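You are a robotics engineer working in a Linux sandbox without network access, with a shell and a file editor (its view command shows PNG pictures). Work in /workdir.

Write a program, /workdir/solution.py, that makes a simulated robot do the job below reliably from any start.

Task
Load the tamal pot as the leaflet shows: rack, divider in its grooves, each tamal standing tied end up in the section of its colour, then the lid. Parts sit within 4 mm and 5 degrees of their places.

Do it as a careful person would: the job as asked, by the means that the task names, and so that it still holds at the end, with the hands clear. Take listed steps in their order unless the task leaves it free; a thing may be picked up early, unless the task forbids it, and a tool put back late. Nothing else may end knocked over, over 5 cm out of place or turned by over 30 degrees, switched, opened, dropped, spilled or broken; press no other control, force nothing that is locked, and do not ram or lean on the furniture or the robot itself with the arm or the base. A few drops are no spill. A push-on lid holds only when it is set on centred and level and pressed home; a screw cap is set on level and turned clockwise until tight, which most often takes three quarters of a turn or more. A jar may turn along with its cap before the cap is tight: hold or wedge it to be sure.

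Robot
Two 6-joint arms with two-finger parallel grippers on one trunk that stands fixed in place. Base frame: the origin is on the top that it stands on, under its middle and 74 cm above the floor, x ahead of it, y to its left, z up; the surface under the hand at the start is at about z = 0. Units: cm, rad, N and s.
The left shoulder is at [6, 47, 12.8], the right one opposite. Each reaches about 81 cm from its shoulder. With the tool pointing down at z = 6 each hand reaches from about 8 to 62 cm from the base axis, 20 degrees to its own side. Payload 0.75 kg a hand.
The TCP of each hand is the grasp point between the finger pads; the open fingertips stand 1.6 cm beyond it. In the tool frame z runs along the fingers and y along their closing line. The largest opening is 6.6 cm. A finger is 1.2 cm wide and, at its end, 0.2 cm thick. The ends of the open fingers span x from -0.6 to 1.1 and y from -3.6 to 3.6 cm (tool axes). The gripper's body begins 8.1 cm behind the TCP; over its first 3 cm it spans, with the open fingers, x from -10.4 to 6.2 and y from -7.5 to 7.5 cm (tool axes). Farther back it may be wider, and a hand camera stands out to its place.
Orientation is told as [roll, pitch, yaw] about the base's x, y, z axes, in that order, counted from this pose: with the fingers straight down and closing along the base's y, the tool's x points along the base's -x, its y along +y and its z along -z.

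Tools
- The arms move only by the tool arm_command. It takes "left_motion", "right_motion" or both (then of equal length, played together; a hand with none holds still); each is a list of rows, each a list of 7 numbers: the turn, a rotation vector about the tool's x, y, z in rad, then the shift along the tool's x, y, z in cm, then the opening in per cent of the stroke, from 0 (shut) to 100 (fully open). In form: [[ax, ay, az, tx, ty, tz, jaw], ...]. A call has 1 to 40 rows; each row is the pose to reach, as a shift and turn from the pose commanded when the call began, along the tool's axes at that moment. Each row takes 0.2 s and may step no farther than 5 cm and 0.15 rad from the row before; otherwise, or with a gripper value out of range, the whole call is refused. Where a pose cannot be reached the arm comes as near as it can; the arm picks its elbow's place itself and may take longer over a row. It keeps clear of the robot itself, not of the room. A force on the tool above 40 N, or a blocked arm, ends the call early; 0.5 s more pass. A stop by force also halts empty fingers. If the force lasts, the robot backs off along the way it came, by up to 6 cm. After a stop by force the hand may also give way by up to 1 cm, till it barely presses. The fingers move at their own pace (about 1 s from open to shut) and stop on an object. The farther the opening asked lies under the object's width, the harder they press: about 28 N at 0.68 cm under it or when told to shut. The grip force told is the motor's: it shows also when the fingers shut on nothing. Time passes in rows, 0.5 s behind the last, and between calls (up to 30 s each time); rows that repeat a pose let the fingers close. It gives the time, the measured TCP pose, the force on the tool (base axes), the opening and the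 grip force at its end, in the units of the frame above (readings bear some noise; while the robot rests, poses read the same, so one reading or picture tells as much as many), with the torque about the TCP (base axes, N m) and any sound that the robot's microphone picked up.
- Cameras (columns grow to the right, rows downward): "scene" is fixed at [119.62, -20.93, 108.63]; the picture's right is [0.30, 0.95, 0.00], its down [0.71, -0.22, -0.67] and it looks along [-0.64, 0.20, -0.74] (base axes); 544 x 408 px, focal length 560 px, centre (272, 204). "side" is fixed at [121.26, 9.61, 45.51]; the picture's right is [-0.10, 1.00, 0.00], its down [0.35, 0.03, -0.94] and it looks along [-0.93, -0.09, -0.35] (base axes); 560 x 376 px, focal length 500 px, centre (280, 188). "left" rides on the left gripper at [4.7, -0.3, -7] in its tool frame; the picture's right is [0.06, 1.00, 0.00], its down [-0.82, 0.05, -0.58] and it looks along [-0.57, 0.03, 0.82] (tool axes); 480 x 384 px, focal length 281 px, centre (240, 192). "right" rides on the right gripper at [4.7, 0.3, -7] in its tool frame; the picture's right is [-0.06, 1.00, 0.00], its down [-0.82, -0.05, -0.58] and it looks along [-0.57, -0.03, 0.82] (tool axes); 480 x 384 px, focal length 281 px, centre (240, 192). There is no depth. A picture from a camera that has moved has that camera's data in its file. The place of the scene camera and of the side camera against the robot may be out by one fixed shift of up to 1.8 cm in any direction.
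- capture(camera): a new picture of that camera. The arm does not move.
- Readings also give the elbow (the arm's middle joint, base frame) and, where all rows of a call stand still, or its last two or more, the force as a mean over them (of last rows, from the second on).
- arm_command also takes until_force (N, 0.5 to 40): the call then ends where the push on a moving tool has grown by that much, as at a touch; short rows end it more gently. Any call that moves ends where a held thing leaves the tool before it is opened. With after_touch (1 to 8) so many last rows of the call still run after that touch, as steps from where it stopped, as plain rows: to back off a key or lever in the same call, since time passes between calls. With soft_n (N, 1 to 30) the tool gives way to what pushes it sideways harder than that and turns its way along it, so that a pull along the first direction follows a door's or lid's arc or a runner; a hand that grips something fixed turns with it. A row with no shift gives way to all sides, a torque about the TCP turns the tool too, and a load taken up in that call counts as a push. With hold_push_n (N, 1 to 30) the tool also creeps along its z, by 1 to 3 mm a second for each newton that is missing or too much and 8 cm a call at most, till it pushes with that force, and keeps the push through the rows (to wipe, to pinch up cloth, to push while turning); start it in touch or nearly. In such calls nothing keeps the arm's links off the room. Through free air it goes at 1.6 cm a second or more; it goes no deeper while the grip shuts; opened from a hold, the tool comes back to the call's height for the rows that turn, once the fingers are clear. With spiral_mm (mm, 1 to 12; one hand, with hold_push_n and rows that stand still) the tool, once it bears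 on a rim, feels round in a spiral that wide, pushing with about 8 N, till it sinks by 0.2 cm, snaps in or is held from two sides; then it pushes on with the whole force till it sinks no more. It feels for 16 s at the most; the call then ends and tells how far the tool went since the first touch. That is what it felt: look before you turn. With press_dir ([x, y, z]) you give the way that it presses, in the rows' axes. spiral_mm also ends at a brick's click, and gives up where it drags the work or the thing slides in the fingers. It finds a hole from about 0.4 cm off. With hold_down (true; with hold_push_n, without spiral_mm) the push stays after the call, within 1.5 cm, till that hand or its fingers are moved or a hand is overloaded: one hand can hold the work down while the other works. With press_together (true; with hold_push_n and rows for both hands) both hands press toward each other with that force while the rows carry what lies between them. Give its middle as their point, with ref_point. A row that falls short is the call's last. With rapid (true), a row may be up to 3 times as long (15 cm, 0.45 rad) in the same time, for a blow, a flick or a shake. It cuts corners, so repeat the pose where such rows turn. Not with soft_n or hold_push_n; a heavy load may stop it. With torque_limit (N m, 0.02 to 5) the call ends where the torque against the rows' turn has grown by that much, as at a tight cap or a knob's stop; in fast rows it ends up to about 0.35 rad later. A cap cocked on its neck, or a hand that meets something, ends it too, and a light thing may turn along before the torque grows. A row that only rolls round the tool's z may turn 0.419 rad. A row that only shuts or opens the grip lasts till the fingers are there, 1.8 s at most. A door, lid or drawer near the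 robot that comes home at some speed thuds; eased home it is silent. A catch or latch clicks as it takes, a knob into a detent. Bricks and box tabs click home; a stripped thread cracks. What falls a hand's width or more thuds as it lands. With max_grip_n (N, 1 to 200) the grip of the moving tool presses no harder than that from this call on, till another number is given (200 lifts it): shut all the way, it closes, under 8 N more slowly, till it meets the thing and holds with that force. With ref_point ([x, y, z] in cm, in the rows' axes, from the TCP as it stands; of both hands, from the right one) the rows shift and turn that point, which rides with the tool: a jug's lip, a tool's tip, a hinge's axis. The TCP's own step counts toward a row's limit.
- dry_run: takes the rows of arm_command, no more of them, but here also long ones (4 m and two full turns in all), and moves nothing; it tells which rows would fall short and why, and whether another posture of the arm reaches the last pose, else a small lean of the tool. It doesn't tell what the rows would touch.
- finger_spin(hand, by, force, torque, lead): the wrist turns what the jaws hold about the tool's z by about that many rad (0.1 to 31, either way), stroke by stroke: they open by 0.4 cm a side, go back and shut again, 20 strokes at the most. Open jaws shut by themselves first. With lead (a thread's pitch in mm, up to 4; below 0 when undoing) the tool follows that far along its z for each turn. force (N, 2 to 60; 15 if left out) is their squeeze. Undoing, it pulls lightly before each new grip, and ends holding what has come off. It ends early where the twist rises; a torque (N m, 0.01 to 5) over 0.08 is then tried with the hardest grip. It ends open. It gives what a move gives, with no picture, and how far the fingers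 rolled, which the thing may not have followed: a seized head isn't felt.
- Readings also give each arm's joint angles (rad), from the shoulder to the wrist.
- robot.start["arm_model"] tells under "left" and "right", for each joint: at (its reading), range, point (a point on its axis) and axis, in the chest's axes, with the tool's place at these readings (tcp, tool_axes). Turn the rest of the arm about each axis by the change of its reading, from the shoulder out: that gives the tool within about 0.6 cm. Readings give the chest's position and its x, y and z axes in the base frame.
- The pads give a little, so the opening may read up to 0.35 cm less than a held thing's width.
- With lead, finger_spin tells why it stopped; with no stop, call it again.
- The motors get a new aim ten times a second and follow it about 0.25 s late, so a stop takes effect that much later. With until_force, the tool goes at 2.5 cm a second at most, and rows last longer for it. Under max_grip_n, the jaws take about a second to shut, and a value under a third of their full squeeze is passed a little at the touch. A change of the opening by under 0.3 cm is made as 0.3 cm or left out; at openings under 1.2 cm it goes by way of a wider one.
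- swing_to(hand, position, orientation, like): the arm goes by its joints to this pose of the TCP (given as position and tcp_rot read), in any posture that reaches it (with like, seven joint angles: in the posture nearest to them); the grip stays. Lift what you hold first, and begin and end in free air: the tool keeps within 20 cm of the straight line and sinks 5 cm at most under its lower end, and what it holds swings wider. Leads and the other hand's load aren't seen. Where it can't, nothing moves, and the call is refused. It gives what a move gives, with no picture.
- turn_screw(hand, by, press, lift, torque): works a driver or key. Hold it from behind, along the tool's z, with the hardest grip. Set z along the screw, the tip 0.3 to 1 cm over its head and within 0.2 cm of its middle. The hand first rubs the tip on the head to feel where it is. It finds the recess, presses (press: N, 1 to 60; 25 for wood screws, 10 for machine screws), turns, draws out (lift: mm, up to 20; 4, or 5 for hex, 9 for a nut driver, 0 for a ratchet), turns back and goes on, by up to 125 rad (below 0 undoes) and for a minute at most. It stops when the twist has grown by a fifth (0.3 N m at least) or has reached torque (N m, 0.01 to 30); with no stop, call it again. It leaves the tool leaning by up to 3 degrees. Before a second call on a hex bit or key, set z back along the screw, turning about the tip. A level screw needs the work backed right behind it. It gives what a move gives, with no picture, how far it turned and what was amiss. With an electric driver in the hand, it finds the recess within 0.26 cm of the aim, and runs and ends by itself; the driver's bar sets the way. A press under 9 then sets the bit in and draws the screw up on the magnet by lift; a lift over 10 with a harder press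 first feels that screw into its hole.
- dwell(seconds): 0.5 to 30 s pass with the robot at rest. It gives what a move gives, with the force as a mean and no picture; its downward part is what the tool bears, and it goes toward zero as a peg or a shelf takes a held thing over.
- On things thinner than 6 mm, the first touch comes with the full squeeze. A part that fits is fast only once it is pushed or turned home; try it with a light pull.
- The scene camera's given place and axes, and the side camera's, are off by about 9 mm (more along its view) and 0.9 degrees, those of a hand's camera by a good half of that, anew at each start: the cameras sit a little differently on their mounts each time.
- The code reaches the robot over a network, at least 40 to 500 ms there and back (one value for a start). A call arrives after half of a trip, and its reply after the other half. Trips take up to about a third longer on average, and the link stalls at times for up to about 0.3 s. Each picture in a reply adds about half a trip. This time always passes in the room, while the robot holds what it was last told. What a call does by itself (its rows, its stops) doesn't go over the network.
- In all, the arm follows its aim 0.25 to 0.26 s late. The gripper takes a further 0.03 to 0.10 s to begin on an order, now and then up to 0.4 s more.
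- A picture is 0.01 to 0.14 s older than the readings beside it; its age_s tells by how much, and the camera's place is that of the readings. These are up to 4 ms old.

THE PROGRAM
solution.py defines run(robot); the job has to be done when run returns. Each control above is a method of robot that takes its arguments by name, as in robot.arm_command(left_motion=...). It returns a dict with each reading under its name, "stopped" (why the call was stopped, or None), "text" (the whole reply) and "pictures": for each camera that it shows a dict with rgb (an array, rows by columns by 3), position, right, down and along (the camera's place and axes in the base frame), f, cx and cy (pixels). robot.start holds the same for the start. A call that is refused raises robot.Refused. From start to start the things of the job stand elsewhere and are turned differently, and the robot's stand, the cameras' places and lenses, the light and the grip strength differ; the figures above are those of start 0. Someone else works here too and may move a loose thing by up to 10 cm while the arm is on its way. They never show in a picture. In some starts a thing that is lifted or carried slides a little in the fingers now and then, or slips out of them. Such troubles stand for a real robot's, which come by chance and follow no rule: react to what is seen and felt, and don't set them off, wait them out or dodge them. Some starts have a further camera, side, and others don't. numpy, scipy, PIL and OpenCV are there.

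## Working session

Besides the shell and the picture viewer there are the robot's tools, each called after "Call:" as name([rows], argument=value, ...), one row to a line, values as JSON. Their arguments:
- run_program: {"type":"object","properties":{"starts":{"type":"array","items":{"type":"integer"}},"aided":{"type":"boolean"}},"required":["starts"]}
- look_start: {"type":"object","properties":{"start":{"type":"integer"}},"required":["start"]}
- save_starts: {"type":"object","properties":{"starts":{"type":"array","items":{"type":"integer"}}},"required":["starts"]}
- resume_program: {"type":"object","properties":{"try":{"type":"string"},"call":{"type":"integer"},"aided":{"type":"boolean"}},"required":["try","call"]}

Start 0 reads:
t: 0.0
left_position: [31.33, 27.78, 32.3]
left_tcp_rot: [0.012, 0.016, -0.002]
left_force: [-0.4, 0.3, -0.2]
left_ft_torque: [0.03, -0.02, -0.02]
left_finger_gap: 6.6
left_gripper_force: 0.0
left_joint angles: [0.649, -0.079, 0.0, 1.34, 0.0, 1.899, 0.646]
left_elbow: [8.9, 44.8, 43.19]
right_position: [28.65, -3.37, 27.24]
right_tcp_rot: [-0.019, 0.01, 0.005]
right_force: [0.4, 0.2, 0.3]
right_ft_torque: [0.01, 0.0, -0.01]
right_finger_gap: 6.6
right_gripper_force: 0.1
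right_joint angles: [1.093, 0.682, 0.0, 0.37, 0.002, 2.112, 1.086]
right_elbow: [16.8, -26.09, 32.31]
chest position: [-0.01, -0.0, 12.82]
chest axes: [[1.0, -0.0002, 0.0], [0.0002, 1.0, 0.0], [0.0, 0.0, 1.0]]
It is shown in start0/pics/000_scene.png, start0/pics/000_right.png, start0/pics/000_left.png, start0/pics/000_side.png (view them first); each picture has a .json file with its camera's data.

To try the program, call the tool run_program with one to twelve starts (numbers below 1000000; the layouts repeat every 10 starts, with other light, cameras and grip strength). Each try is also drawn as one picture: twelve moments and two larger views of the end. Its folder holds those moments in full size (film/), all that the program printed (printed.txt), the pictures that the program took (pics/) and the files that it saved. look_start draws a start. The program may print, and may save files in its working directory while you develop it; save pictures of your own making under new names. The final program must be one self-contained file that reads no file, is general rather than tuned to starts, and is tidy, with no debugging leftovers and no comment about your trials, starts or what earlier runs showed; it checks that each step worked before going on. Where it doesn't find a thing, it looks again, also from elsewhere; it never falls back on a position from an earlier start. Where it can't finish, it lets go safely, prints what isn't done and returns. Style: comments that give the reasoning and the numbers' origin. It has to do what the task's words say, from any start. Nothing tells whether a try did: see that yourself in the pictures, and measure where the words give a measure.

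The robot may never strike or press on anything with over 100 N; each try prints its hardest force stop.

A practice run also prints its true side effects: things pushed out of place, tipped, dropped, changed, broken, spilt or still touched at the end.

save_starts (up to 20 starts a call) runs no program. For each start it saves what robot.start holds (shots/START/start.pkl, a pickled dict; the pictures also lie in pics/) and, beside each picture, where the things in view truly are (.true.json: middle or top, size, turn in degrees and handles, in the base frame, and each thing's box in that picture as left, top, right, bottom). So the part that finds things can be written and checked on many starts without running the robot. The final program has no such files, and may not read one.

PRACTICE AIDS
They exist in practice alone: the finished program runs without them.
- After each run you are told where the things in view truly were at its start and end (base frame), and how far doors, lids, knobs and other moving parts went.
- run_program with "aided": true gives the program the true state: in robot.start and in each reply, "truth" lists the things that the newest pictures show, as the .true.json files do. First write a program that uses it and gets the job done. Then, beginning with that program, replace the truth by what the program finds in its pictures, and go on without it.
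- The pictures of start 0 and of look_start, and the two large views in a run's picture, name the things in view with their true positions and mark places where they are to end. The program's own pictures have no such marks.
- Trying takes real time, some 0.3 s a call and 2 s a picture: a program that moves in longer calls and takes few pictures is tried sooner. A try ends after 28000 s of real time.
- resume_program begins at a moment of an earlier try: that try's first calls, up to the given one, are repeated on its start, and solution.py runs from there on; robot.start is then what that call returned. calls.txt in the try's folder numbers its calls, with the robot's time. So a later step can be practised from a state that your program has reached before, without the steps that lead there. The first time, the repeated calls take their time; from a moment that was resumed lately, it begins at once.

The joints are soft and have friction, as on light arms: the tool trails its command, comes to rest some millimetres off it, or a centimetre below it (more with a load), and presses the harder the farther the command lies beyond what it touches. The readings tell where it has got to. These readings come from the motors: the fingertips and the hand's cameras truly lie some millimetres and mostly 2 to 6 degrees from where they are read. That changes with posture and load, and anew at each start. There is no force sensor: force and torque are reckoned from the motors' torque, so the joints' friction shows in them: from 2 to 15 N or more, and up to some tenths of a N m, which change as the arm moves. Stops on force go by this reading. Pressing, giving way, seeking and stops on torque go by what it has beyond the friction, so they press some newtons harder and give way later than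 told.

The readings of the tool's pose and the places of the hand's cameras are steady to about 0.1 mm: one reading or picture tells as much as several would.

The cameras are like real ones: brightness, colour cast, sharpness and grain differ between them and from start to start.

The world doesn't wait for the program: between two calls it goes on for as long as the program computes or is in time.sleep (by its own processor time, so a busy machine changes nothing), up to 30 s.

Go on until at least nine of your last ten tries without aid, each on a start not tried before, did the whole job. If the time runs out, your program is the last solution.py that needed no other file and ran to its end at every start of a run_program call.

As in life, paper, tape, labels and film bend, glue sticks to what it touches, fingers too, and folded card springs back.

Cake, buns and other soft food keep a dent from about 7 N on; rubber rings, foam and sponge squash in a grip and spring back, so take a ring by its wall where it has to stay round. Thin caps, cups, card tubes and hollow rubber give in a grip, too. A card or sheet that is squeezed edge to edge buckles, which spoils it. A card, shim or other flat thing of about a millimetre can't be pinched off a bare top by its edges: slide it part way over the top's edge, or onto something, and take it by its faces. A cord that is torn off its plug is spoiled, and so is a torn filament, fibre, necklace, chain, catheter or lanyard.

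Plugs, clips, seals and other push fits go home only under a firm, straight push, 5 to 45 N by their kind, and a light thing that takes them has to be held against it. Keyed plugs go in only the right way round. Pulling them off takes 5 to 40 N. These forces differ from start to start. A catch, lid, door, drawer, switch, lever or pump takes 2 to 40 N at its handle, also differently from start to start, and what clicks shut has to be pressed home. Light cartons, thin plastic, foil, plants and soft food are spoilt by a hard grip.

```bash
cd /workdir; ls -laR . | head -50; for f in start0/pics/*.json; do echo $f; cat $f; echo; done; nproc; free -g; python3 -c "import cv2, numpy, scipy; print(cv2.__version__, numpy.__version__, scipy.__version__)"; python3 --version
```

```text
.:
total 16
drwxr-xr-x  4 agent agent 4096 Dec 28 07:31 .
drwxr-xr-x 22 root  root  4096 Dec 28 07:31 ..
drwxr-xr-x  2 agent agent 4096 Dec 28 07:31 pics
drwxr-xr-x  3 agent agent 4096 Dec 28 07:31 start0

./pics:
total 8
drwxr-xr-x 2 agent agent 4096 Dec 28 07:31 .
drwxr-xr-x 4 agent agent 4096 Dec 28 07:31 ..

./start0:
total 12
drwxr-xr-x 3 agent agent 4096 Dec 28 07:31 .
drwxr-xr-x 4 agent agent 4096 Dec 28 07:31 ..
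drwxr-xr-x 2 agent agent 4096 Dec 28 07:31 pics

./start0/pics:
total 1244
drwxr-xr-x 2 agent agent   4096 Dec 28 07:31 .
drwxr-xr-x 3 agent agent   4096 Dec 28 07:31 ..
-rw-r--r-- 1 agent agent    194 Jan  1  1970 000_left.json
-rw-r--r-- 1 agent agent 264840 Jan  1  1970 000_left.png
-rw-r--r-- 1 agent agent    197 Jan  1  1970 000_right.json
-rw-r--r-- 1 agent agent 273423 Jan  1  1970 000_right.png
-rw-r--r-- 1 agent agent    197 Jan  1  1970 000_scene.json
-rw-r--r-- 1 agent agent 338926 Jan  1  1970 000_scene.png
-rw-r--r-- 1 agent agent    195 Jan  1  1970 000_side.json
-rw-r--r-- 1 agent agent 365452 Jan  1  1970 000_side.png
start0/pics/000_left.json
{"position": [26.74, 27.34, 39.27], "right": [-0.0574, 0.9983, 0.0103], "down": [0.8259, 0.0418, 0.5624], "along": [0.561, 0.0407, -0.8268], "f": 280.7, "cx": 240.0, "cy": 192.0, "age_s": 0.039}
start0/pics/000_right.json
{"position": [23.92, -3.04, 34.34], "right": [0.0545, 0.9983, -0.0225], "down": [0.8231, -0.0322, 0.5671], "along": [0.5654, -0.0495, -0.8234], "f": 280.7, "cx": 240.0, "cy": 192.0, "age_s": 0.025}
start0/pics/000_scene.json
{"position": [119.62, -20.93, 108.63], "right": [0.2982, 0.9545, 0.0], "down": [0.7076, -0.2211, -0.6711], "along": [-0.6406, 0.2001, -0.7414], "f": 560.5, "cx": 272.0, "cy": 204.0, "age_s": 0.027}
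start0/pics/000_side.json
{"position": [121.26, 9.61, 45.51], "right": [-0.0984, 0.9951, 0.0], "down": [0.3457, 0.0342, -0.9377], "along": [-0.9332, -0.0923, -0.3474], "f": 500.1, "cx": 280.0, "cy": 188.0, "age_s": 0.038}
2
               total        used        free      shared  buff/cache   available
Mem:               3           0           3           0           0           3
Swap:              0           0           0
4.12.0 2.3.5 1.16.1
Python 3.13.15
```

View /workdir/start0/pics/000_scene.png

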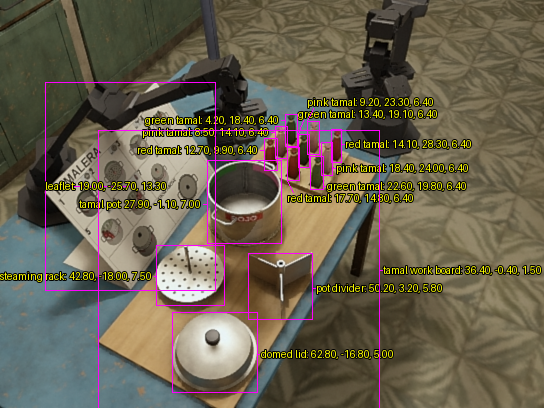

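View /workdir/start0/pics/000_right.png

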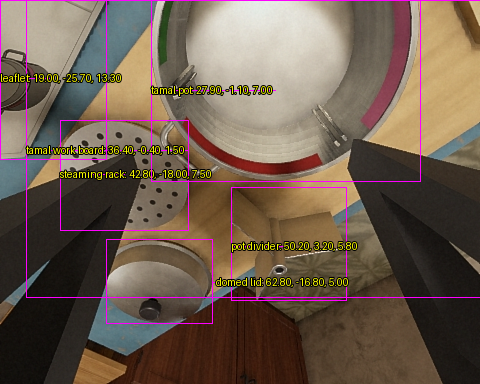

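View /workdir/start0/pics/000_left.png

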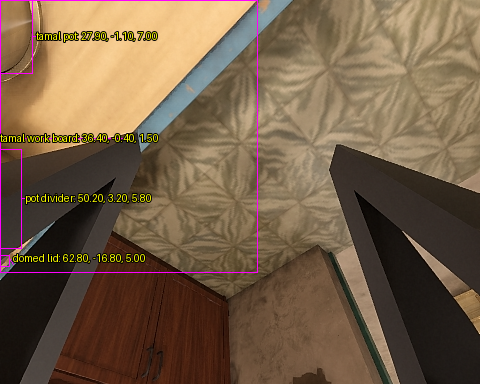

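View /workdir/start0/pics/000_side.png

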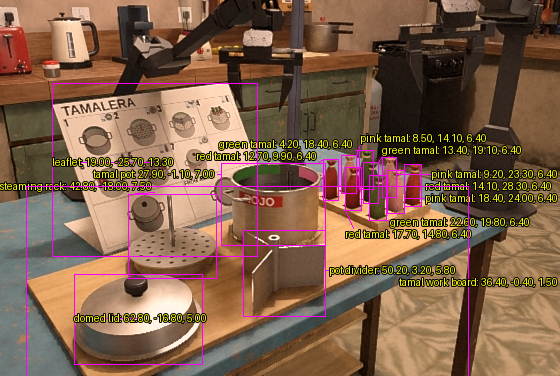

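Call:
save_starts(starts=[0,1,2,3,4,5,6,7,8,9,10,11,12,13,14,15,16,17,18,19])

```text
shots/0: start.pkl, pics/000_scene.true.json, pics/000_right.true.json, pics/000_left.true.json, pics/000_side.true.json
start 1: the simulator could not run this start; take another
shots/2: start.pkl, pics/000_scene.true.json, pics/000_right.true.json, pics/000_left.true.json, pics/000_side.true.json
shots/3: start.pkl, pics/000_scene.true.json, pics/000_right.true.json, pics/000_left.true.json, pics/000_side.true.json
shots/4: start.pkl, pics/000_scene.true.json, pics/000_right.true.json, pics/000_left.true.json, pics/000_side.true.json
shots/5: start.pkl, pics/000_scene.true.json, pics/000_right.true.json, pics/000_left.true.json, pics/000_side.true.json
shots/6: start.pkl, pics/000_scene.true.json, pics/000_right.true.json, pics/000_left.true.json, pics/000_side.true.json
shots/7: start.pkl, pics/000_scene.true.json, pics/000_right.true.json, pics/000_left.true.json, pics/000_side.true.json
shots/8: start.pkl, pics/000_scene.true.json, pics/000_right.true.json, pics/000_left.true.json, pics/000_side.true.json
shots/9: start.pkl, pics/000_scene.true.json, pics/000_right.true.json, pics/000_left.true.json, pics/000_side.true.json
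shots/10: start.pkl, pics/000_scene.true.json, pics/000_right.true.json, pics/000_left.true.json, pics/000_side.true.json
shots/11: start.pkl, pics/000_scene.true.json, pics/000_right.true.json, pics/000_left.true.json, pics/000_side.true.json
shots/12: start.pkl, pics/000_scene.true.json, pics/000_right.true.json, pics/000_left.true.json, pics/000_side.true.json
start 13: the simulator could not run this start; take another
shots/14: start.pkl, pics/000_scene.true.json, pics/000_right.true.json, pics/000_left.true.json, pics/000_side.true.json
shots/15: start.pkl, pics/000_scene.true.json, pics/000_right.true.json, pics/000_left.true.json, pics/000_side.true.json
shots/16: start.pkl, pics/000_scene.true.json, pics/000_right.true.json, pics/000_left.true.json, pics/000_side.true.json
start 17: the simulator could not run this start; take another
shots/18: start.pkl, pics/000_scene.true.json, pics/000_right.true.json, pics/000_left.true.json, pics/000_side.true.json
shots/19: start.pkl, pics/000_scene.true.json, pics/000_right.true.json, pics/000_left.true.json, pics/000_side.true.json
```

```bash
cd /workdir; ls -R shots/0; cat shots/0/pics/000_scene.true.json; echo; python3 -c "
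import pickle
d=pickle.load(open('shots/0/start.pkl','rb'))
for k,v in d.items():
    if k=='pictures':
        for c,p in v.items(): print(c,{a:(b if a!='rgb' else b.shape) for a,b in p.items()})
    else: print(k,':',v)
"
```

```text
shots/0:
pics
start.pkl

shots/0/pics:
000_left.json
000_left.png
000_left.true.json
000_right.json
000_right.png
000_right.true.json
000_scene.json
000_scene.png
000_scene.true.json
000_side.json
000_side.png
000_side.true.json
{"time_s": 0.0, "things": [{"name": "steaming rack", "centre": [42.8, -18.0, 7.5], "size": [15.5, 15.3, 12.5], "yaw": 135.0, "tilt": 0, "foot_top_z": [1.2, 13.7], "box": [156, 245, 224, 305]}, {"name": "pot divider", "centre": [50.2, 3.2, 5.8], "size": [14.6, 12.7, 9.2], "yaw": -165.0, "tilt": 0, "foot_top_z": [1.2, 10.4], "box": [248, 253, 312, 319]}, {"name": "green tamal", "centre": [13.4, 19.1, 6.4], "size": [3.6, 2.8, 10.4], "yaw": 135.0, "tilt": 0, "foot_top_z": [1.2, 11.6], "box": [298, 134, 309, 167]}, {"name": "green tamal", "centre": [22.6, 19.8, 6.4], "size": [3.6, 2.8, 10.4], "yaw": 135.0, "tilt": 0, "foot_top_z": [1.2, 11.6], "box": [310, 156, 323, 189]}, {"name": "green tamal", "centre": [4.2, 18.4, 6.4], "size": [3.6, 2.8, 10.4], "yaw": 135.0, "tilt": 0, "foot_top_z": [1.2, 11.6], "box": [285, 114, 297, 146]}, {"name": "red tamal", "centre": [14.1, 28.3, 6.4], "size": [3.6, 2.8, 10.4], "yaw": 135.0, "tilt": 0, "foot_top_z": [1.2, 11.6], "box": [331, 129, 341, 162]}, {"name": "red tamal", "centre": [12.7, 9.9, 6.4], "size": [3.6, 2.8, 10.4], "yaw": 135.0, "tilt": 0, "foot_top_z": [1.2, 11.6], "box": [264, 138, 277, 170]}, {"name": "red tamal", "centre": [17.7, 14.8, 6.4], "size": [3.6, 2.8, 10.4], "yaw": 135.0, "tilt": 0, "foot_top_z": [1.2, 11.6], "box": [287, 147, 299, 180]}, {"name": "pink tamal",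 "centre": [18.4, 24.0, 6.4], "size": [3.6, 2.8, 10.4], "yaw": 135.0, "tilt": 0, "foot_top_z": [1.2, 11.6], "box": [321, 142, 332, 175]}, {"name": "pink tamal", "centre": [9.2, 23.3, 6.4], "size": [3.6, 2.8, 10.4], "yaw": 135.0, "tilt": 0, "foot_top_z": [1.2, 11.6], "box": [307, 121, 319, 154]}, {"name": "pink tamal", "centre": [8.5, 14.1, 6.4], "size": [3.6, 2.8, 10.4], "yaw": 135.0, "tilt": 0, "foot_top_z": [1.2, 11.6], "box": [275, 126, 287, 158]}, {"name": "domed lid", "centre": [62.8, -16.8, 5.0], "size": [17.8, 17.8, 7.5], "yaw": 135.0, "tilt": 0, "foot_top_z": [1.2, 8.7], "box": [172, 312, 257, 392]}, {"name": "tamal pot", "centre": [27.9, -1.1, 7.0], "size": [23.2, 17.2, 11.5], "yaw": 135.0, "tilt": 0, "foot_top_z": [1.2, 12.7], "box": [207, 160, 281, 243]}, {"name": "tamal work board", "centre": [36.4, -0.4, 1.5], "size": [80.0, 33.0, 3.0], "yaw": 135.0, "tilt": 0, "foot_top_z": [0.0, 3.0], "box": [98, 130, 379, 408]}, {"name": "leaflet", "centre": [19.0, -25.7, 13.3], "size": [42.0, 19.3, 26.5], "yaw": 140.0, "tilt": 0, "foot_top_z": [0.0, 26.5], "box": [45, 82, 215, 290]}]}
stopped : None
text : t: 0.0
left_position: [31.33, 27.78, 32.3]
left_tcp_rot: [0.012, 0.016, -0.002]
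left_force: [-0.4, 0.3, -0.2]
left_ft_torque: [0.03, -0.02, -0.02]
left_finger_gap: 6.6
left_gripper_force: 0.0
left_joint angles: [0.649, -0.079, 0.0, 1.34, 0.0, 1.899, 0.646]
left_elbow: [8.9, 44.8, 43.19]
right_position: [28.65, -3.37, 27.24]
right_tcp_rot: [-0.019, 0.01, 0.005]
right_force: [0.4, 0.2, 0.3]
right_ft_torque: [0.01, 0.0, -0.01]
right_finger_gap: 6.6
right_gripper_force: 0.1
right_joint angles: [1.093, 0.682, 0.0, 0.37, 0.002, 2.112, 1.086]
right_elbow: [16.8, -26.09, 32.31]
chest position: [-0.01, -0.0, 12.82]
chest axes: [[1.0, -0.0002, 0.0], [0.0002, 1.0, 0.0], [0.0, 0.0, 1.0]]
t : 0.0
left_position : [31.33, 27.78, 32.3]
left_tcp_rot : [0.012, 0.016, -0.002]
left_force : [-0.4, 0.3, -0.2]
left_ft_torque : [0.03, -0.02, -0.02]
left_finger_gap : 6.6
left_gripper_force : 0.0
left_joint angles : [0.649, -0.079, 0.0, 1.34, 0.0, 1.899, 0.646]
left_elbow : [8.9, 44.8, 43.19]
right_position : [28.65, -3.37, 27.24]
right_tcp_rot : [-0.019, 0.01, 0.005]
right_force : [0.4, 0.2, 0.3]
right_ft_torque : [0.01, 0.0, -0.01]
right_finger_gap : 6.6
right_gripper_force : 0.1
right_joint angles : [1.093, 0.682, 0.0, 0.37, 0.002, 2.112, 1.086]
right_elbow : [16.8, -26.09, 32.31]
chest position : [-0.01, -0.0, 12.82]
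chest axes : [[1.0, -0.0002, 0.0], [0.0002, 1.0, 0.0], [0.0, 0.0, 1.0]]
scene {'position': array([119.62, -20.93, 108.63]), 'right': array([0.2982, 0.9545, 0.    ]), 'down': array([ 0.7076, -0.2211, -0.6711]), 'along': array([-0.6406,  0.2001, -0.7414]), 'f': 560.5, 'cx': 272.0, 'cy': 204.0, 'age_s': 0.027, 'rgb': (408, 544, 3)}
right {'position': array([23.92, -3.04, 34.34]), 'right': array([ 0.0545,  0.9983, -0.0225]), 'down': array([ 0.8231, -0.0322,  0.5671]), 'along': array([ 0.5654, -0.0495, -0.8234]), 'f': 280.7, 'cx': 240.0, 'cy': 192.0, 'age_s': 0.025, 'rgb': (384, 480, 3)}
left {'position': array([26.74, 27.34, 39.27]), 'right': array([-0.0574,  0.9983,  0.0103]), 'down': array([0.8259, 0.0418, 0.5624]), 'along': array([ 0.561 ,  0.0407, -0.8268]), 'f': 280.7, 'cx': 240.0, 'cy': 192.0, 'age_s': 0.039, 'rgb': (384, 480, 3)}
side {'position': array([121.26,   9.61,  45.51]), 'right': array([-0.0984,  0.9951,  0.    ]), 'down': array([ 0.3457,  0.0342, -0.9377]), 'along': array([-0.9332, -0.0923, -0.3474]), 'f': 500.1, 'cx': 280.0, 'cy': 188.0, 'age_s': 0.038, 'rgb': (376, 560, 3)}
arm_model : {'left': {'at': [0.64891, -0.07854, 0.0, 1.34111, 0.0, 1.89892, 0.64647], 'range': [[-3.05433, 3.05433], [-1.81514, 1.22173], [0.0, 0.0], [0.03491, 3.10669], [-3.05433, 3.05433], [-1.8326, 2.19911], [-3.05433, 3.05433]], 'point': [[6.0, 47.0, -4.8], [6.0, 47.0, 0.0], [6.0, 47.0, 0.0], [8.86, 44.83, 30.38], [24.04, 33.32, 36.44], [31.63, 27.56, 39.48], [31.47, 27.69, 29.01]], 'axis': [[0.0, 0.0, -1.0], [0.6043, 0.7968, 0.0], [0.0, 0.0, 0.0], [0.6043, 0.7968, 0.0], [-0.7592, 0.5758, -0.3033], [0.6042, 0.7968, 0.0001], [0.0159, -0.0121, 0.9998]], 'slides': [False, False, False, False, False, False, False], 'tcp': [31.32, 27.8, 19.51], 'tool_axes': [[-0.9999, 0.0015, 0.0151], [0.0016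, 0.9999, 0.0121], [-0.0151, 0.0121, -0.9998]]}, 'right': {'at': [1.0917, 0.6826, 0.0, 0.36949, 0.00105, 2.11185, 1.08542], 'range': [[-3.05433, 3.05433], [-1.81514, 1.22173], [0.0, 0.0], [0.03491, 3.10669], [-3.05433, 3.05433], [-1.8326, 2.19911], [-3.05433, 3.05433]], 'point': [[6.0, -47.0, -4.8], [6.0, -47.0, 0.0], [6.0, -47.0, 0.0], [16.85, -26.11, 19.52], [24.86, -10.69, 29.44], [28.86, -2.99, 34.4], [28.75, -3.19, 23.93]], 'axis': [[0.0, 0.0, 1.0], [-0.8874, 0.461, 0.0], [0.0, 0.0, 0.0], [-0.8874, 0.461, 0.0], [0.4003, 0.7707, 0.4958], [-0.8877, 0.4605, 0.001], [-0.0111, -0.0193, -0.9998]], 'slides': [False, False, False, False, False, False, False], 'tcp': [28.65, -3.37, 14.43], 'tool_axes': [[-0.9999, -0.006, 0.0104], [-0.0062, 0.9998, -0.0193], [-0.0103, -0.0193, -0.9998]]}}
```

```bash
cd /workdir; mkdir -p tmp; cat > summ.py <<'E'
import json,glob,pickle,sys
for s in sorted(int(p.split('/')[1]) for p in glob.glob('shots/*/start.pkl')):
    if len(sys.argv)>1 and str(s) not in sys.argv[1:]: continue
    d=pickle.load(open(f'shots/{s}/start.pkl','rb'))
    t=json.load(open(f'shots/{s}/pics/000_scene.true.json'))['things']
    print('==',s,list(d['pictures']),d['left_position'],d['right_position'],d['chest position'],'scene',d['pictures']['scene']['position'], d['pictures']['scene']['f'], d['arm_model']['left']['point'][1])
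    for x in t:
        if 'tamal' == x['name'].split()[-1]: continue
        print('   ',x['name'],x['centre'],x['size'],x['yaw'],x['foot_top_z'])
    print('   ',[(x['name'][0],x['centre'][:2],x['yaw']) for x in t if x['name'].split()[-1]=='tamal'], set(tuple(x['size']) for x in t if x['name'].split()[-1]=='tamal'))
E
python3 summ.py
```

```text
== 0 ['scene', 'right', 'left', 'side'] [31.33, 27.78, 32.3] [28.65, -3.37, 27.24] [-0.01, -0.0, 12.82] scene [119.62 -20.93 108.63] 560.5 [6.0, 47.0, 0.0]
    steaming rack [42.8, -18.0, 7.5] [15.5, 15.3, 12.5] 135.0 [1.2, 13.7]
    pot divider [50.2, 3.2, 5.8] [14.6, 12.7, 9.2] -165.0 [1.2, 10.4]
    domed lid [62.8, -16.8, 5.0] [17.8, 17.8, 7.5] 135.0 [1.2, 8.7]
    tamal pot [27.9, -1.1, 7.0] [23.2, 17.2, 11.5] 135.0 [1.2, 12.7]
    tamal work board [36.4, -0.4, 1.5] [80.0, 33.0, 3.0] 135.0 [0.0, 3.0]
    leaflet [19.0, -25.7, 13.3] [42.0, 19.3, 26.5] 140.0 [0.0, 26.5]
    [('g', [13.4, 19.1], 135.0), ('g', [22.6, 19.8], 135.0), ('g', [4.2, 18.4], 135.0), ('r', [14.1, 28.3], 135.0), ('r', [12.7, 9.9], 135.0), ('r', [17.7, 14.8], 135.0), ('p', [18.4, 24.0], 135.0), ('p', [9.2, 23.3], 135.0), ('p', [8.5, 14.1], 135.0)] {(3.6, 2.8, 10.4)}
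== 2 ['scene', 'right', 'left', 'side'] [37.96, 27.42, 24.79] [28.55, -3.12, 24.58] [0.01, -0.0, 12.8] scene [ 97.38 -22.32  75.86] 397.2 [6.0, 47.0, 0.0]
    steaming rack [42.8, -18.0, 7.5] [15.5, 15.3, 12.5] 135.0 [1.2, 13.7]
    pot divider [50.2, 3.2, 5.8] [14.6, 12.7, 9.2] -165.0 [1.2, 10.4]
    domed lid [62.8, -16.8, 5.0] [17.8, 17.8, 7.5] 135.0 [1.2, 8.7]
    tamal pot [28.0, -1.1, 7.0] [23.2, 17.2, 11.5] 135.0 [1.2, 12.7]
    tamal work board [36.4, -0.4, 1.5] [80.0, 33.0, 3.0] 135.0 [0.0, 3.0]
    leaflet [22.0, -28.2, 14.4] [42.0, 19.3, 26.5] 119.0 [0.0, 28.7]
    [('g', [13.4, 19.1], 135.0), ('g', [22.6, 19.8], 135.0), ('g', [4.2, 18.4], 135.0), ('r', [14.1, 28.3], 135.0), ('r', [12.7, 9.9], 135.0), ('r', [17.7, 14.8], 135.0), ('p', [18.4, 24.0], 135.0), ('p', [9.2, 23.3], 135.0), ('p', [8.5, 14.1], 135.0)] {(3.6, 2.8, 10.4)}
== 3 ['scene', 'right', 'left', 'side'] [32.54, 26.37, 29.22] [28.59, -3.16, 27.18] [0.01, 0.02, 12.79] scene [101.2  -35.79  62.73] 433.7 [6.0, 47.0, 0.0]
    steaming rack [42.8, -18.0, 7.5] [15.5, 15.3, 12.5] 135.0 [1.2, 13.7]
    pot divider [50.2, 3.2, 5.8] [14.6, 12.7, 9.2] -165.0 [1.2, 10.4]
    domed lid [62.8, -16.8, 5.0] [17.8, 17.8, 7.5] 135.0 [1.2, 8.7]
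    tamal pot [27.9, -1.1, 7.0] [23.2, 17.2, 11.5] 135.0 [1.2, 12.7]
    tamal work board [36.4, -0.4, 1.5] [80.0, 33.0, 3.0] 135.0 [0.0, 3.0]
    leaflet [20.9, -26.9, 13.9] [42.0, 19.3, 26.5] 121.0 [0.0, 27.9]
    [('g', [13.4, 19.1], 135.0), ('g', [22.6, 19.8], 135.0), ('g', [4.2, 18.4], 135.0), ('r', [14.1, 28.3], 135.0), ('r', [12.7, 9.9], 135.0), ('r', [17.7, 14.8], 135.0), ('p', [18.4, 24.0], 135.0), ('p', [9.2, 23.3], 135.0), ('p', [8.5, 14.1], 135.0)] {(3.6, 2.8, 10.4)}
== 4 ['scene', 'right', 'left', 'side'] [37.84, 29.85, 24.72] [34.66, -6.77, 24.56] [0.0, -0.01, 12.79] scene [ 97.14 -14.13  80.69] 423.5 [6.0, 47.0, 0.0]
    steaming rack [42.8, -18.0, 7.5] [15.5, 15.3, 12.5] 135.0 [1.2, 13.7]
    pot divider [50.2, 3.2, 5.8] [14.6, 12.7, 9.2] -165.0 [1.2, 10.4]
    domed lid [62.8, -16.8, 5.0] [17.8, 17.8, 7.5] 135.0 [1.2, 8.7]
    tamal pot [27.9, -1.1, 7.0] [23.2, 17.2, 11.5] 135.0 [1.2, 12.7]
    tamal work board [36.4, -0.4, 1.5] [80.0, 33.0, 3.0] 135.0 [0.0, 3.0]
    leaflet [24.4, -30.6, 13.3] [42.0, 19.3, 26.5] 132.0 [0.0, 26.5]
    [('g', [13.4, 19.1], 135.0), ('g', [22.6, 19.8], 135.0), ('g', [4.2, 18.4], 135.0), ('r', [14.1, 28.3], 135.0), ('r', [12.7, 9.9], 135.0), ('r', [17.7, 14.8], 135.0), ('p', [18.4, 24.0], 135.0), ('p', [9.2, 23.3], 135.0), ('p', [8.5, 14.1], 135.0)] {(3.6, 2.8, 10.4)}
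== 5 ['scene', 'right', 'left', 'side'] [40.63, 37.76, 24.79] [34.54, -6.91, 24.51] [-0.01, 0.0, 12.8] scene [93.14 -7.05 87.6 ] 427.4 [6.0, 47.0, 0.0]
    steaming rack [42.8, -18.0, 7.5] [15.5, 15.3, 12.5] 135.0 [1.2, 13.7]
    pot divider [50.2, 3.2, 5.8] [14.6, 12.7, 9.2] -165.0 [1.2, 10.4]
    domed lid [62.8, -16.8, 5.0] [17.8, 17.8, 7.5] 135.0 [1.2, 8.7]
    tamal pot [27.9, -1.1, 7.0] [23.2, 17.2, 11.5] 135.0 [1.2, 12.7]
    tamal work board [36.4, -0.4, 1.5] [80.0, 33.0, 3.0] 135.0 [0.0, 3.0]
    leaflet [21.4, -27.7, 13.3] [42.0, 19.3, 26.5] 140.0 [0.0, 26.5]
    [('g', [13.4, 19.1], 135.0), ('g', [22.6, 19.8], 135.0), ('g', [4.2, 18.4], 135.0), ('r', [14.1, 28.3], 135.0), ('r', [12.7, 9.9], 135.0), ('r', [17.7, 14.8], 135.0), ('p', [18.4, 24.0], 135.0), ('p', [9.2, 23.3], 135.0), ('p', [8.5, 14.1], 135.0)] {(3.6, 2.8, 10.4)}
== 6 ['scene', 'right', 'left', 'side'] [29.92, 29.28, 30.06] [34.76, -5.59, 24.57] [-0.02, 0.0, 12.8] scene [127.62   3.16 103.92] 560.5 [6.0, 47.0, 0.0]
    steaming rack [42.8, -18.0, 7.5] [15.5, 15.3, 12.5] 135.0 [1.2, 13.7]
    pot divider [50.2, 3.2, 5.8] [14.6, 12.7, 9.2] -165.0 [1.2, 10.4]
    domed lid [62.8, -16.8, 5.0] [17.8, 17.8, 7.5] 135.0 [1.2, 8.7]
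    tamal pot [27.9, -1.1, 7.0] [23.2, 17.2, 11.5] 135.0 [1.2, 12.7]
    tamal work board [36.4, -0.4, 1.5] [80.0, 33.0, 3.0] 135.0 [0.0, 3.0]
    leaflet [15.1, -27.8, 13.3] [42.0, 19.3, 26.5] 146.0 [0.0, 26.5]
    [('g', [13.4, 19.1], 135.0), ('g', [22.6, 19.8], 135.0), ('g', [4.2, 18.4], 135.0), ('r', [14.1, 28.3], 135.0), ('r', [12.7, 9.9], 135.0), ('r', [17.7, 14.8], 135.0), ('p', [18.4, 24.0], 135.0), ('p', [9.2, 23.3], 135.0), ('p', [8.5, 14.1], 135.0)] {(3.6, 2.8, 10.4)}
== 7 ['scene', 'right', 'left', 'side'] [33.38, 25.23, 24.82] [30.04, -47.13, 32.43] [-0.0, -0.01, 12.79] scene [111.64 -31.81 111.07] 560.5 [6.0, 47.0, 0.0]
    steaming rack [42.8, -18.0, 7.5] [15.5, 15.3, 12.5] 135.0 [1.2, 13.7]
    pot divider [50.2, 3.2, 5.8] [14.6, 12.7, 9.2] -165.0 [1.2, 10.4]
    domed lid [62.8, -16.8, 5.0] [17.8, 17.8, 7.5] 135.0 [1.2, 8.7]
    tamal work board [36.4, -0.4, 1.5] [80.0, 33.0, 3.0] 135.0 [0.0, 3.0]
    tamal pot [27.9, -1.1, 7.0] [23.2, 17.2, 11.5] 135.0 [1.2, 12.7]
    leaflet [17.0, -26.7, 13.3] [42.0, 19.3, 26.5] 130.0 [0.0, 26.5]
    [('g', [13.4, 19.1], 135.0), ('g', [22.6, 19.8], 135.0), ('g', [4.2, 18.4], 135.0), ('r', [14.1, 28.3], 135.0), ('r', [12.7, 9.9], 135.0), ('r', [17.7, 14.8], 135.0), ('p', [18.4, 24.0], 135.0), ('p', [9.2, 23.3], 135.0), ('p', [8.5, 14.1], 135.0)] {(3.6, 2.8, 10.4)}
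== 8 ['scene', 'right', 'left', 'side'] [29.21, 20.1, 30.27] [34.58, -6.28, 24.54] [-0.0, -0.0, 12.8] scene [108.99   1.82  71.33] 493.0 [6.0, 47.0, 0.0]
    steaming rack [42.8, -18.0, 7.5] [15.5, 15.3, 12.5] 135.0 [1.2, 13.7]
    pot divider [50.2, 3.2, 5.8] [14.6, 12.7, 9.2] -165.0 [1.2, 10.4]
    domed lid [62.8, -16.8, 5.0] [17.8, 17.8, 7.5] 135.0 [1.2, 8.7]
    tamal pot [27.9, -1.1, 7.0] [23.2, 17.2, 11.5] 135.0 [1.2, 12.7]
    tamal work board [36.4, -0.4, 1.5] [80.0, 33.0, 3.0] 135.0 [0.0, 3.0]
    leaflet [14.6, -24.8, 13.3] [42.0, 19.3, 26.5] 147.0 [0.0, 26.5]
    [('g', [13.4, 19.1], 135.0), ('g', [22.6, 19.8], 135.0), ('g', [4.2, 18.4], 135.0), ('r', [14.1, 28.3], 135.0), ('r', [12.7, 9.9], 135.0), ('r', [17.7, 14.8], 135.0), ('p', [18.4, 24.0], 135.0), ('p', [9.2, 23.3], 135.0), ('p', [8.5, 14.1], 135.0)] {(3.6, 2.8, 10.4)}
== 9 ['scene', 'right', 'left', 'side'] [28.09, 21.56, 31.73] [28.61, -2.7, 24.56] [-0.0, 0.01, 12.8] scene [115.42   0.84  61.51] 519.7 [6.0, 47.0, 0.0]
    steaming rack [42.8, -18.0, 7.5] [15.5, 15.3, 12.5] 135.0 [1.2, 13.7]
    pot divider [50.2, 3.2, 5.8] [14.6, 12.7, 9.2] -165.0 [1.2, 10.4]
    domed lid [62.8, -16.8, 5.0] [17.8, 17.8, 7.5] 135.0 [1.2, 8.7]
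    tamal pot [27.9, -1.1, 7.0] [23.2, 17.2, 11.5] 135.0 [1.2, 12.7]
    tamal work board [36.4, -0.4, 1.5] [80.0, 33.0, 3.0] 135.0 [0.0, 3.0]
    leaflet [18.8, -20.7, 13.3] [42.0, 19.3, 26.5] 137.0 [0.0, 26.5]
    [('g', [13.4, 19.1], 135.0), ('g', [22.6, 19.8], 135.0), ('g', [4.2, 18.4], 135.0), ('r', [14.1, 28.3], 135.0), ('r', [12.7, 9.9], 135.0), ('r', [17.7, 14.8], 135.0), ('p', [18.4, 24.0], 135.0), ('p', [9.2, 23.3], 135.0), ('p', [8.5, 14.1], 135.0)] {(3.6, 2.8, 10.4)}
== 10 ['scene', 'right', 'left', 'side'] [31.47, 27.59, 28.75] [30.06, -47.09, 32.48] [0.0, 0.0, 12.79] scene [103.14 -30.34  71.49] 438.7 [6.0, 47.0, 0.0]
    steaming rack [42.8, -18.0, 7.5] [15.5, 15.3, 12.5] 135.0 [1.2, 13.7]
    pot divider [50.2, 3.2, 5.8] [14.6, 12.7, 9.2] -165.0 [1.2, 10.4]
    domed lid [62.8, -16.8, 5.0] [17.8, 17.8, 7.5] 135.0 [1.2, 8.7]
    leaflet [19.0, -25.7, 13.3] [42.0, 19.3, 26.5] 140.0 [0.0, 26.5]
    tamal work board [36.4, -0.4, 1.5] [80.0, 33.0, 3.0] 135.0 [0.0, 3.0]
    tamal pot [27.9, -1.1, 7.0] [23.2, 17.2, 11.5] 135.0 [1.2, 12.7]
    [('g', [13.4, 19.1], 135.0), ('g', [22.6, 19.8], 135.0), ('g', [4.2, 18.4], 135.0), ('r', [14.1, 28.3], 135.0), ('r', [12.7, 9.9], 135.0), ('r', [17.7, 14.8], 135.0), ('p', [18.4, 24.0], 135.0), ('p', [9.2, 23.3], 135.0), ('p', [8.5, 14.1], 135.0)] {(3.6, 2.8, 10.4)}
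== 11 ['scene', 'right', 'left', 'side'] [33.89, 30.86, 24.86] [34.75, -5.78, 24.55] [0.01, -0.0, 12.79] scene [140.64 -12.3   81.01] 560.5 [6.0, 47.0, 0.0]
    steaming rack [42.8, -18.0, 7.5] [15.5, 15.3, 12.5] 135.0 [1.2, 13.7]
    pot divider [50.2, 3.2, 5.8] [14.6, 12.7, 9.2] -165.0 [1.2, 10.4]
    domed lid [62.8, -16.8, 5.0] [17.8, 17.8, 7.5] 135.0 [1.2, 8.7]
    tamal pot [27.9, -1.1, 7.0] [23.2, 17.2, 11.5] 135.0 [1.2, 12.7]
    tamal work board [36.4, -0.4, 1.5] [80.0, 33.0, 3.0] 135.0 [0.0, 3.0]
    leaflet [20.9, -30.4, 13.3] [42.0, 19.3, 26.5] 132.0 [0.0, 26.5]
    [('g', [13.4, 19.1], 135.0), ('g', [22.6, 19.8], 135.0), ('g', [4.2, 18.4], 135.0), ('r', [14.1, 28.3], 135.0), ('r', [12.7, 9.9], 135.0), ('r', [17.7, 14.8], 135.0), ('p', [18.4, 24.0], 135.0), ('p', [9.2, 23.3], 135.0), ('p', [8.5, 14.1], 135.0)] {(3.6, 2.8, 10.4)}
== 12 ['scene', 'right', 'left', 'side'] [28.52, 21.0, 28.48] [30.02, -47.14, 32.42] [0.02, 0.0, 12.78] scene [ 81.71 -33.65  87.38] 384.2 [6.0, 47.0, 0.0]
    steaming rack [42.8, -18.0, 7.5] [15.5, 15.3, 12.5] 135.0 [1.2, 13.7]
    pot divider [50.2, 3.2, 5.8] [14.6, 12.7, 9.2] -165.0 [1.2, 10.4]
    domed lid [62.8, -16.8, 5.0] [17.8, 17.8, 7.5] 135.0 [1.2, 8.7]
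    leaflet [21.1, -28.3, 14.2] [42.0, 19.3, 26.5] 120.0 [0.0, 28.5]
    tamal pot [28.0, -1.1, 7.0] [23.2, 17.2, 11.5] 135.0 [1.2, 12.7]
    tamal work board [36.4, -0.4, 1.5] [80.0, 33.0, 3.0] 135.0 [0.0, 3.0]
    [('g', [13.4, 19.1], 135.0), ('g', [22.6, 19.8], 135.0), ('g', [4.2, 18.4], 135.0), ('r', [14.1, 28.3], 135.0), ('r', [12.7, 9.9], 135.0), ('r', [17.7, 14.8], 135.0), ('p', [18.4, 24.0], 135.0), ('p', [9.2, 23.3], 135.0), ('p', [8.5, 14.1], 135.0)] {(3.6, 2.8, 10.4)}
== 14 ['scene', 'right', 'left', 'side'] [36.36, 29.32, 24.79] [30.02, -47.07, 32.46] [0.0, 0.01, 12.81] scene [103.98 -12.24  72.64] 423.3 [6.0, 47.0, 0.0]
    steaming rack [42.8, -18.0, 7.5] [15.5, 15.3, 12.5] 135.0 [1.2, 13.7]
    pot divider [50.2, 3.2, 5.8] [14.6, 12.7, 9.2] -165.0 [1.2, 10.4]
    domed lid [62.8, -16.8, 5.0] [17.8, 17.8, 7.5] 135.0 [1.2, 8.7]
    leaflet [24.4, -30.6, 13.3] [42.0, 19.3, 26.5] 132.0 [0.0, 26.5]
    tamal work board [36.4, -0.4, 1.5] [80.0, 33.0, 3.0] 135.0 [0.0, 3.0]
    tamal pot [27.9, -1.1, 7.0] [23.2, 17.2, 11.5] 135.0 [1.2, 12.7]
    [('g', [13.4, 19.1], 135.0), ('g', [22.6, 19.8], 135.0), ('g', [4.2, 18.4], 135.0), ('r', [14.1, 28.3], 135.0), ('r', [12.7, 9.9], 135.0), ('r', [17.7, 14.8], 135.0), ('p', [18.4, 24.0], 135.0), ('p', [9.2, 23.3], 135.0), ('p', [8.5, 14.1], 135.0)] {(3.6, 2.8, 10.4)}
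== 15 ['scene', 'right', 'left', 'side'] [31.01, 28.12, 33.77] [28.66, -2.47, 24.54] [-0.0, -0.0, 12.82] scene [92.09 -3.31 88.88] 429.5 [6.0, 47.0, 0.0]
    steaming rack [42.8, -18.0, 7.5] [15.5, 15.3, 12.5] 135.0 [1.2, 13.7]
    pot divider [50.2, 3.2, 5.8] [14.6, 12.7, 9.2] -165.0 [1.2, 10.4]
    domed lid [62.8, -16.8, 5.0] [17.8, 17.8, 7.5] 135.0 [1.2, 8.7]
    tamal pot [27.9, -1.1, 7.0] [23.2, 17.2, 11.5] 135.0 [1.2, 12.7]
    tamal work board [36.4, -0.4, 1.5] [80.0, 33.0, 3.0] 135.0 [0.0, 3.0]
    leaflet [21.4, -27.7, 13.3] [42.0, 19.3, 26.5] 140.0 [0.0, 26.5]
    [('g', [13.4, 19.1], 135.0), ('g', [22.6, 19.8], 135.0), ('g', [4.2, 18.4], 135.0), ('r', [14.1, 28.3], 135.0), ('r', [12.7, 9.9], 135.0), ('r', [17.7, 14.8], 135.0), ('p', [18.4, 24.0], 135.0), ('p', [9.2, 23.3], 135.0), ('p', [8.5, 14.1], 135.0)] {(3.6, 2.8, 10.4)}
== 16 ['scene', 'right', 'left', 'side'] [32.85, 25.86, 24.87] [34.47, -7.11, 24.56] [0.0, -0.01, 12.79] scene [103.97  -7.03  77.27] 453.2 [6.0, 47.0, 0.0]
    steaming rack [42.8, -18.0, 7.5] [15.5, 15.3, 12.5] 135.0 [1.2, 13.7]
    pot divider [50.2, 3.2, 5.8] [14.6, 12.7, 9.2] -165.0 [1.2, 10.4]
    domed lid [62.8, -16.8, 5.0] [17.8, 17.8, 7.5] 135.0 [1.2, 8.7]
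    tamal pot [27.9, -1.1, 7.0] [23.2, 17.2, 11.5] 135.0 [1.2, 12.7]
    tamal work board [36.4, -0.4, 1.5] [80.0, 33.0, 3.0] 135.0 [0.0, 3.0]
    leaflet [15.1, -27.8, 13.3] [42.0, 19.3, 26.5] 146.0 [0.0, 26.5]
    [('g', [13.4, 19.1], 135.0), ('g', [22.6, 19.8], 135.0), ('g', [4.2, 18.4], 135.0), ('r', [14.1, 28.3], 135.0), ('r', [12.7, 9.9], 135.0), ('r', [17.7, 14.8], 135.0), ('p', [18.4, 24.0], 135.0), ('p', [9.2, 23.3], 135.0), ('p', [8.5, 14.1], 135.0)] {(3.6, 2.8, 10.4)}
== 18 ['scene', 'right', 'left', 'side'] [28.92, 20.49, 30.05] [28.58, -3.08, 24.52] [-0.0, -0.01, 12.79] scene [101.01   3.69  81.27] 475.2 [6.0, 47.0, 0.0]
    steaming rack [42.8, -18.0, 7.5] [15.5, 15.3, 12.5] 135.0 [1.2, 13.7]
    pot divider [50.2, 3.2, 5.8] [14.6, 12.7, 9.2] -165.0 [1.2, 10.4]
    domed lid [62.8, -16.8, 5.0] [17.8, 17.8, 7.5] 135.0 [1.2, 8.7]
    tamal pot [27.9, -1.1, 7.0] [23.2, 17.2, 11.5] 135.0 [1.2, 12.7]
    tamal work board [36.4, -0.4, 1.5] [80.0, 33.0, 3.0] 135.0 [0.0, 3.0]
    leaflet [14.6, -24.8, 13.3] [42.0, 19.3, 26.5] 147.0 [0.0, 26.5]
    [('g', [13.4, 19.1], 135.0), ('g', [22.6, 19.8], 135.0), ('g', [4.2, 18.4], 135.0), ('r', [14.1, 28.3], 135.0), ('r', [12.7, 9.9], 135.0), ('r', [17.7, 14.8], 135.0), ('p', [18.4, 24.0], 135.0), ('p', [9.2, 23.3], 135.0), ('p', [8.5, 14.1], 135.0)] {(3.6, 2.8, 10.4)}
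== 19 ['scene', 'right', 'left', 'side'] [27.11, 22.83, 33.1] [34.46, -6.78, 24.57] [0.02, -0.0, 12.81] scene [39.11 73.2  68.88] 560.5 [6.0, 47.0, 0.0]
    steaming rack [42.8, -18.0, 7.5] [15.5, 15.3, 12.5] 135.0 [1.2, 13.7]
    pot divider [50.2, 3.2, 5.8] [14.6, 12.7, 9.2] -165.0 [1.2, 10.4]
    domed lid [62.8, -16.8, 5.0] [17.8, 17.8, 7.5] 135.0 [1.2, 8.7]
    tamal pot [27.9, -1.1, 7.0] [23.2, 17.2, 11.5] 135.0 [1.2, 12.7]
    tamal work board [36.4, -0.4, 1.5] [80.0, 33.0, 3.0] 135.0 [0.0, 3.0]
    leaflet [18.7, -20.8, 13.3] [42.0, 19.3, 26.5] 136.0 [0.0, 26.5]
    [('g', [13.4, 19.1], 135.0), ('g', [22.6, 19.8], 135.0), ('g', [4.2, 18.4], 135.0), ('r', [14.1, 28.3], 135.0), ('r', [12.7, 9.9], 135.0), ('r', [17.7, 14.8], 135.0), ('p', [18.4, 24.0], 135.0), ('p', [9.2, 23.3], 135.0), ('p', [8.5, 14.1], 135.0)] {(3.6, 2.8, 10.4)}
```

```bash
cd /workdir; cat > mont.py <<'E'
import sys,cv2,numpy as np
def mont(files,out,cols=3,scale=1.0,labels=None):
    ims=[cv2.imread(f) if isinstance(f,str) else f for f in files]
    ims=[cv2.resize(i,None,fx=scale,fy=scale,interpolation=cv2.INTER_CUBIC if scale>1 else cv2.INTER_AREA) for i in ims]
    h=max(i.shape[0] for i in ims); w=max(i.shape[1] for i in ims)
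    rows=(len(ims)+cols-1)//cols
    M=np.zeros((rows*h,cols*w,3),np.uint8)
    for k,i in enumerate(ims):
        r,c=divmod(k,cols); M[r*h:r*h+i.shape[0],c*w:c*w+i.shape[1]]=i
        lab=labels[k] if labels else (files[k].replace('/pics','')[-28:] if isinstance(files[k],str) else str(k))
        cv2.putText(M,lab,(c*w+3,r*h+14),cv2.FONT_HERSHEY_SIMPLEX,0.45,(0,255,255),1)
    cv2.imwrite(out,M)
if __name__=='__main__':
    mont(sys.argv[4:],sys.argv[1],int(sys.argv[2]),float(sys.argv[3]))
E
python3 mont.py tmp/m.png 3 1 shots/{0,11,2,3,4,5,6,7,8}/pics/000_scene.png
```

```text
(no output)
```

View /workdir/tmp/m.png

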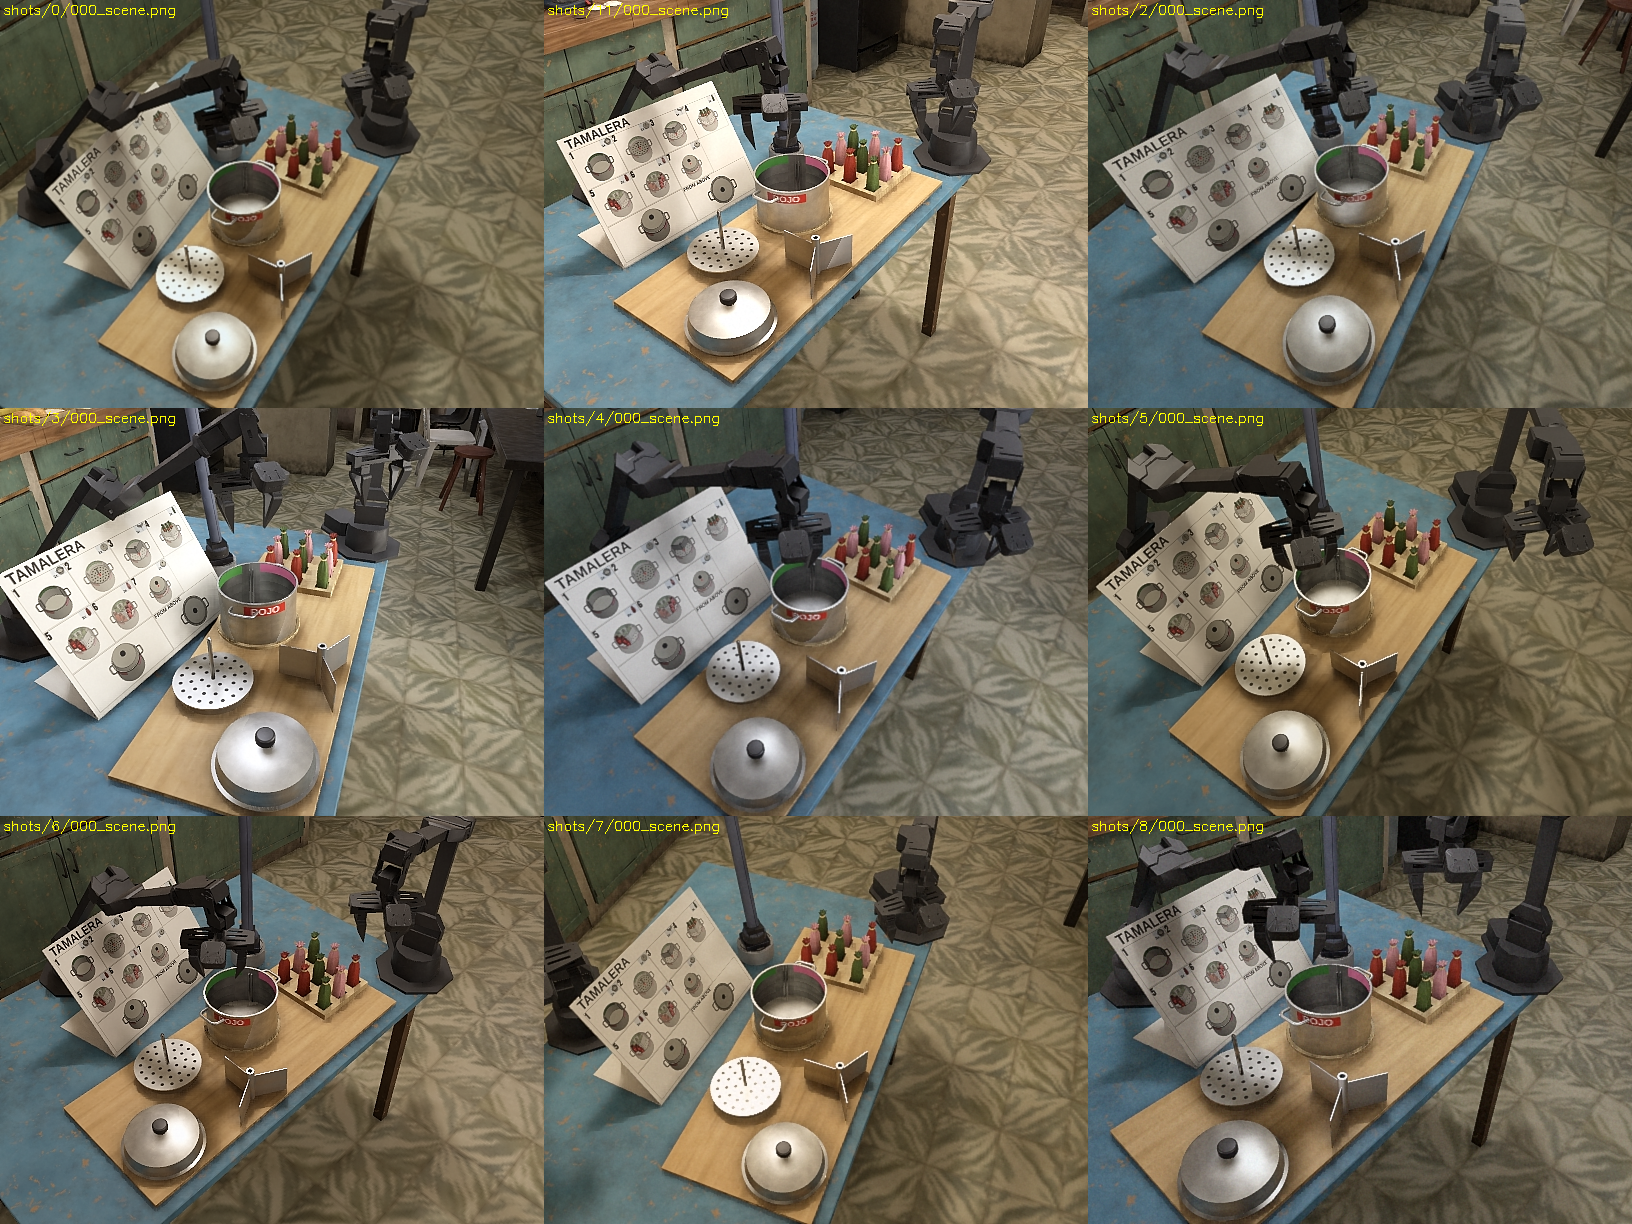

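```bash
cd /workdir; python3 mont.py tmp/m.png 2 1.5 shots/{3,9,19,11}/pics/000_side.png;  python3 mont.py tmp/m2.png 2 1.6 shots/{3,9,7,11}/pics/000_right.png; ls pics
```

```text
(no output)
```

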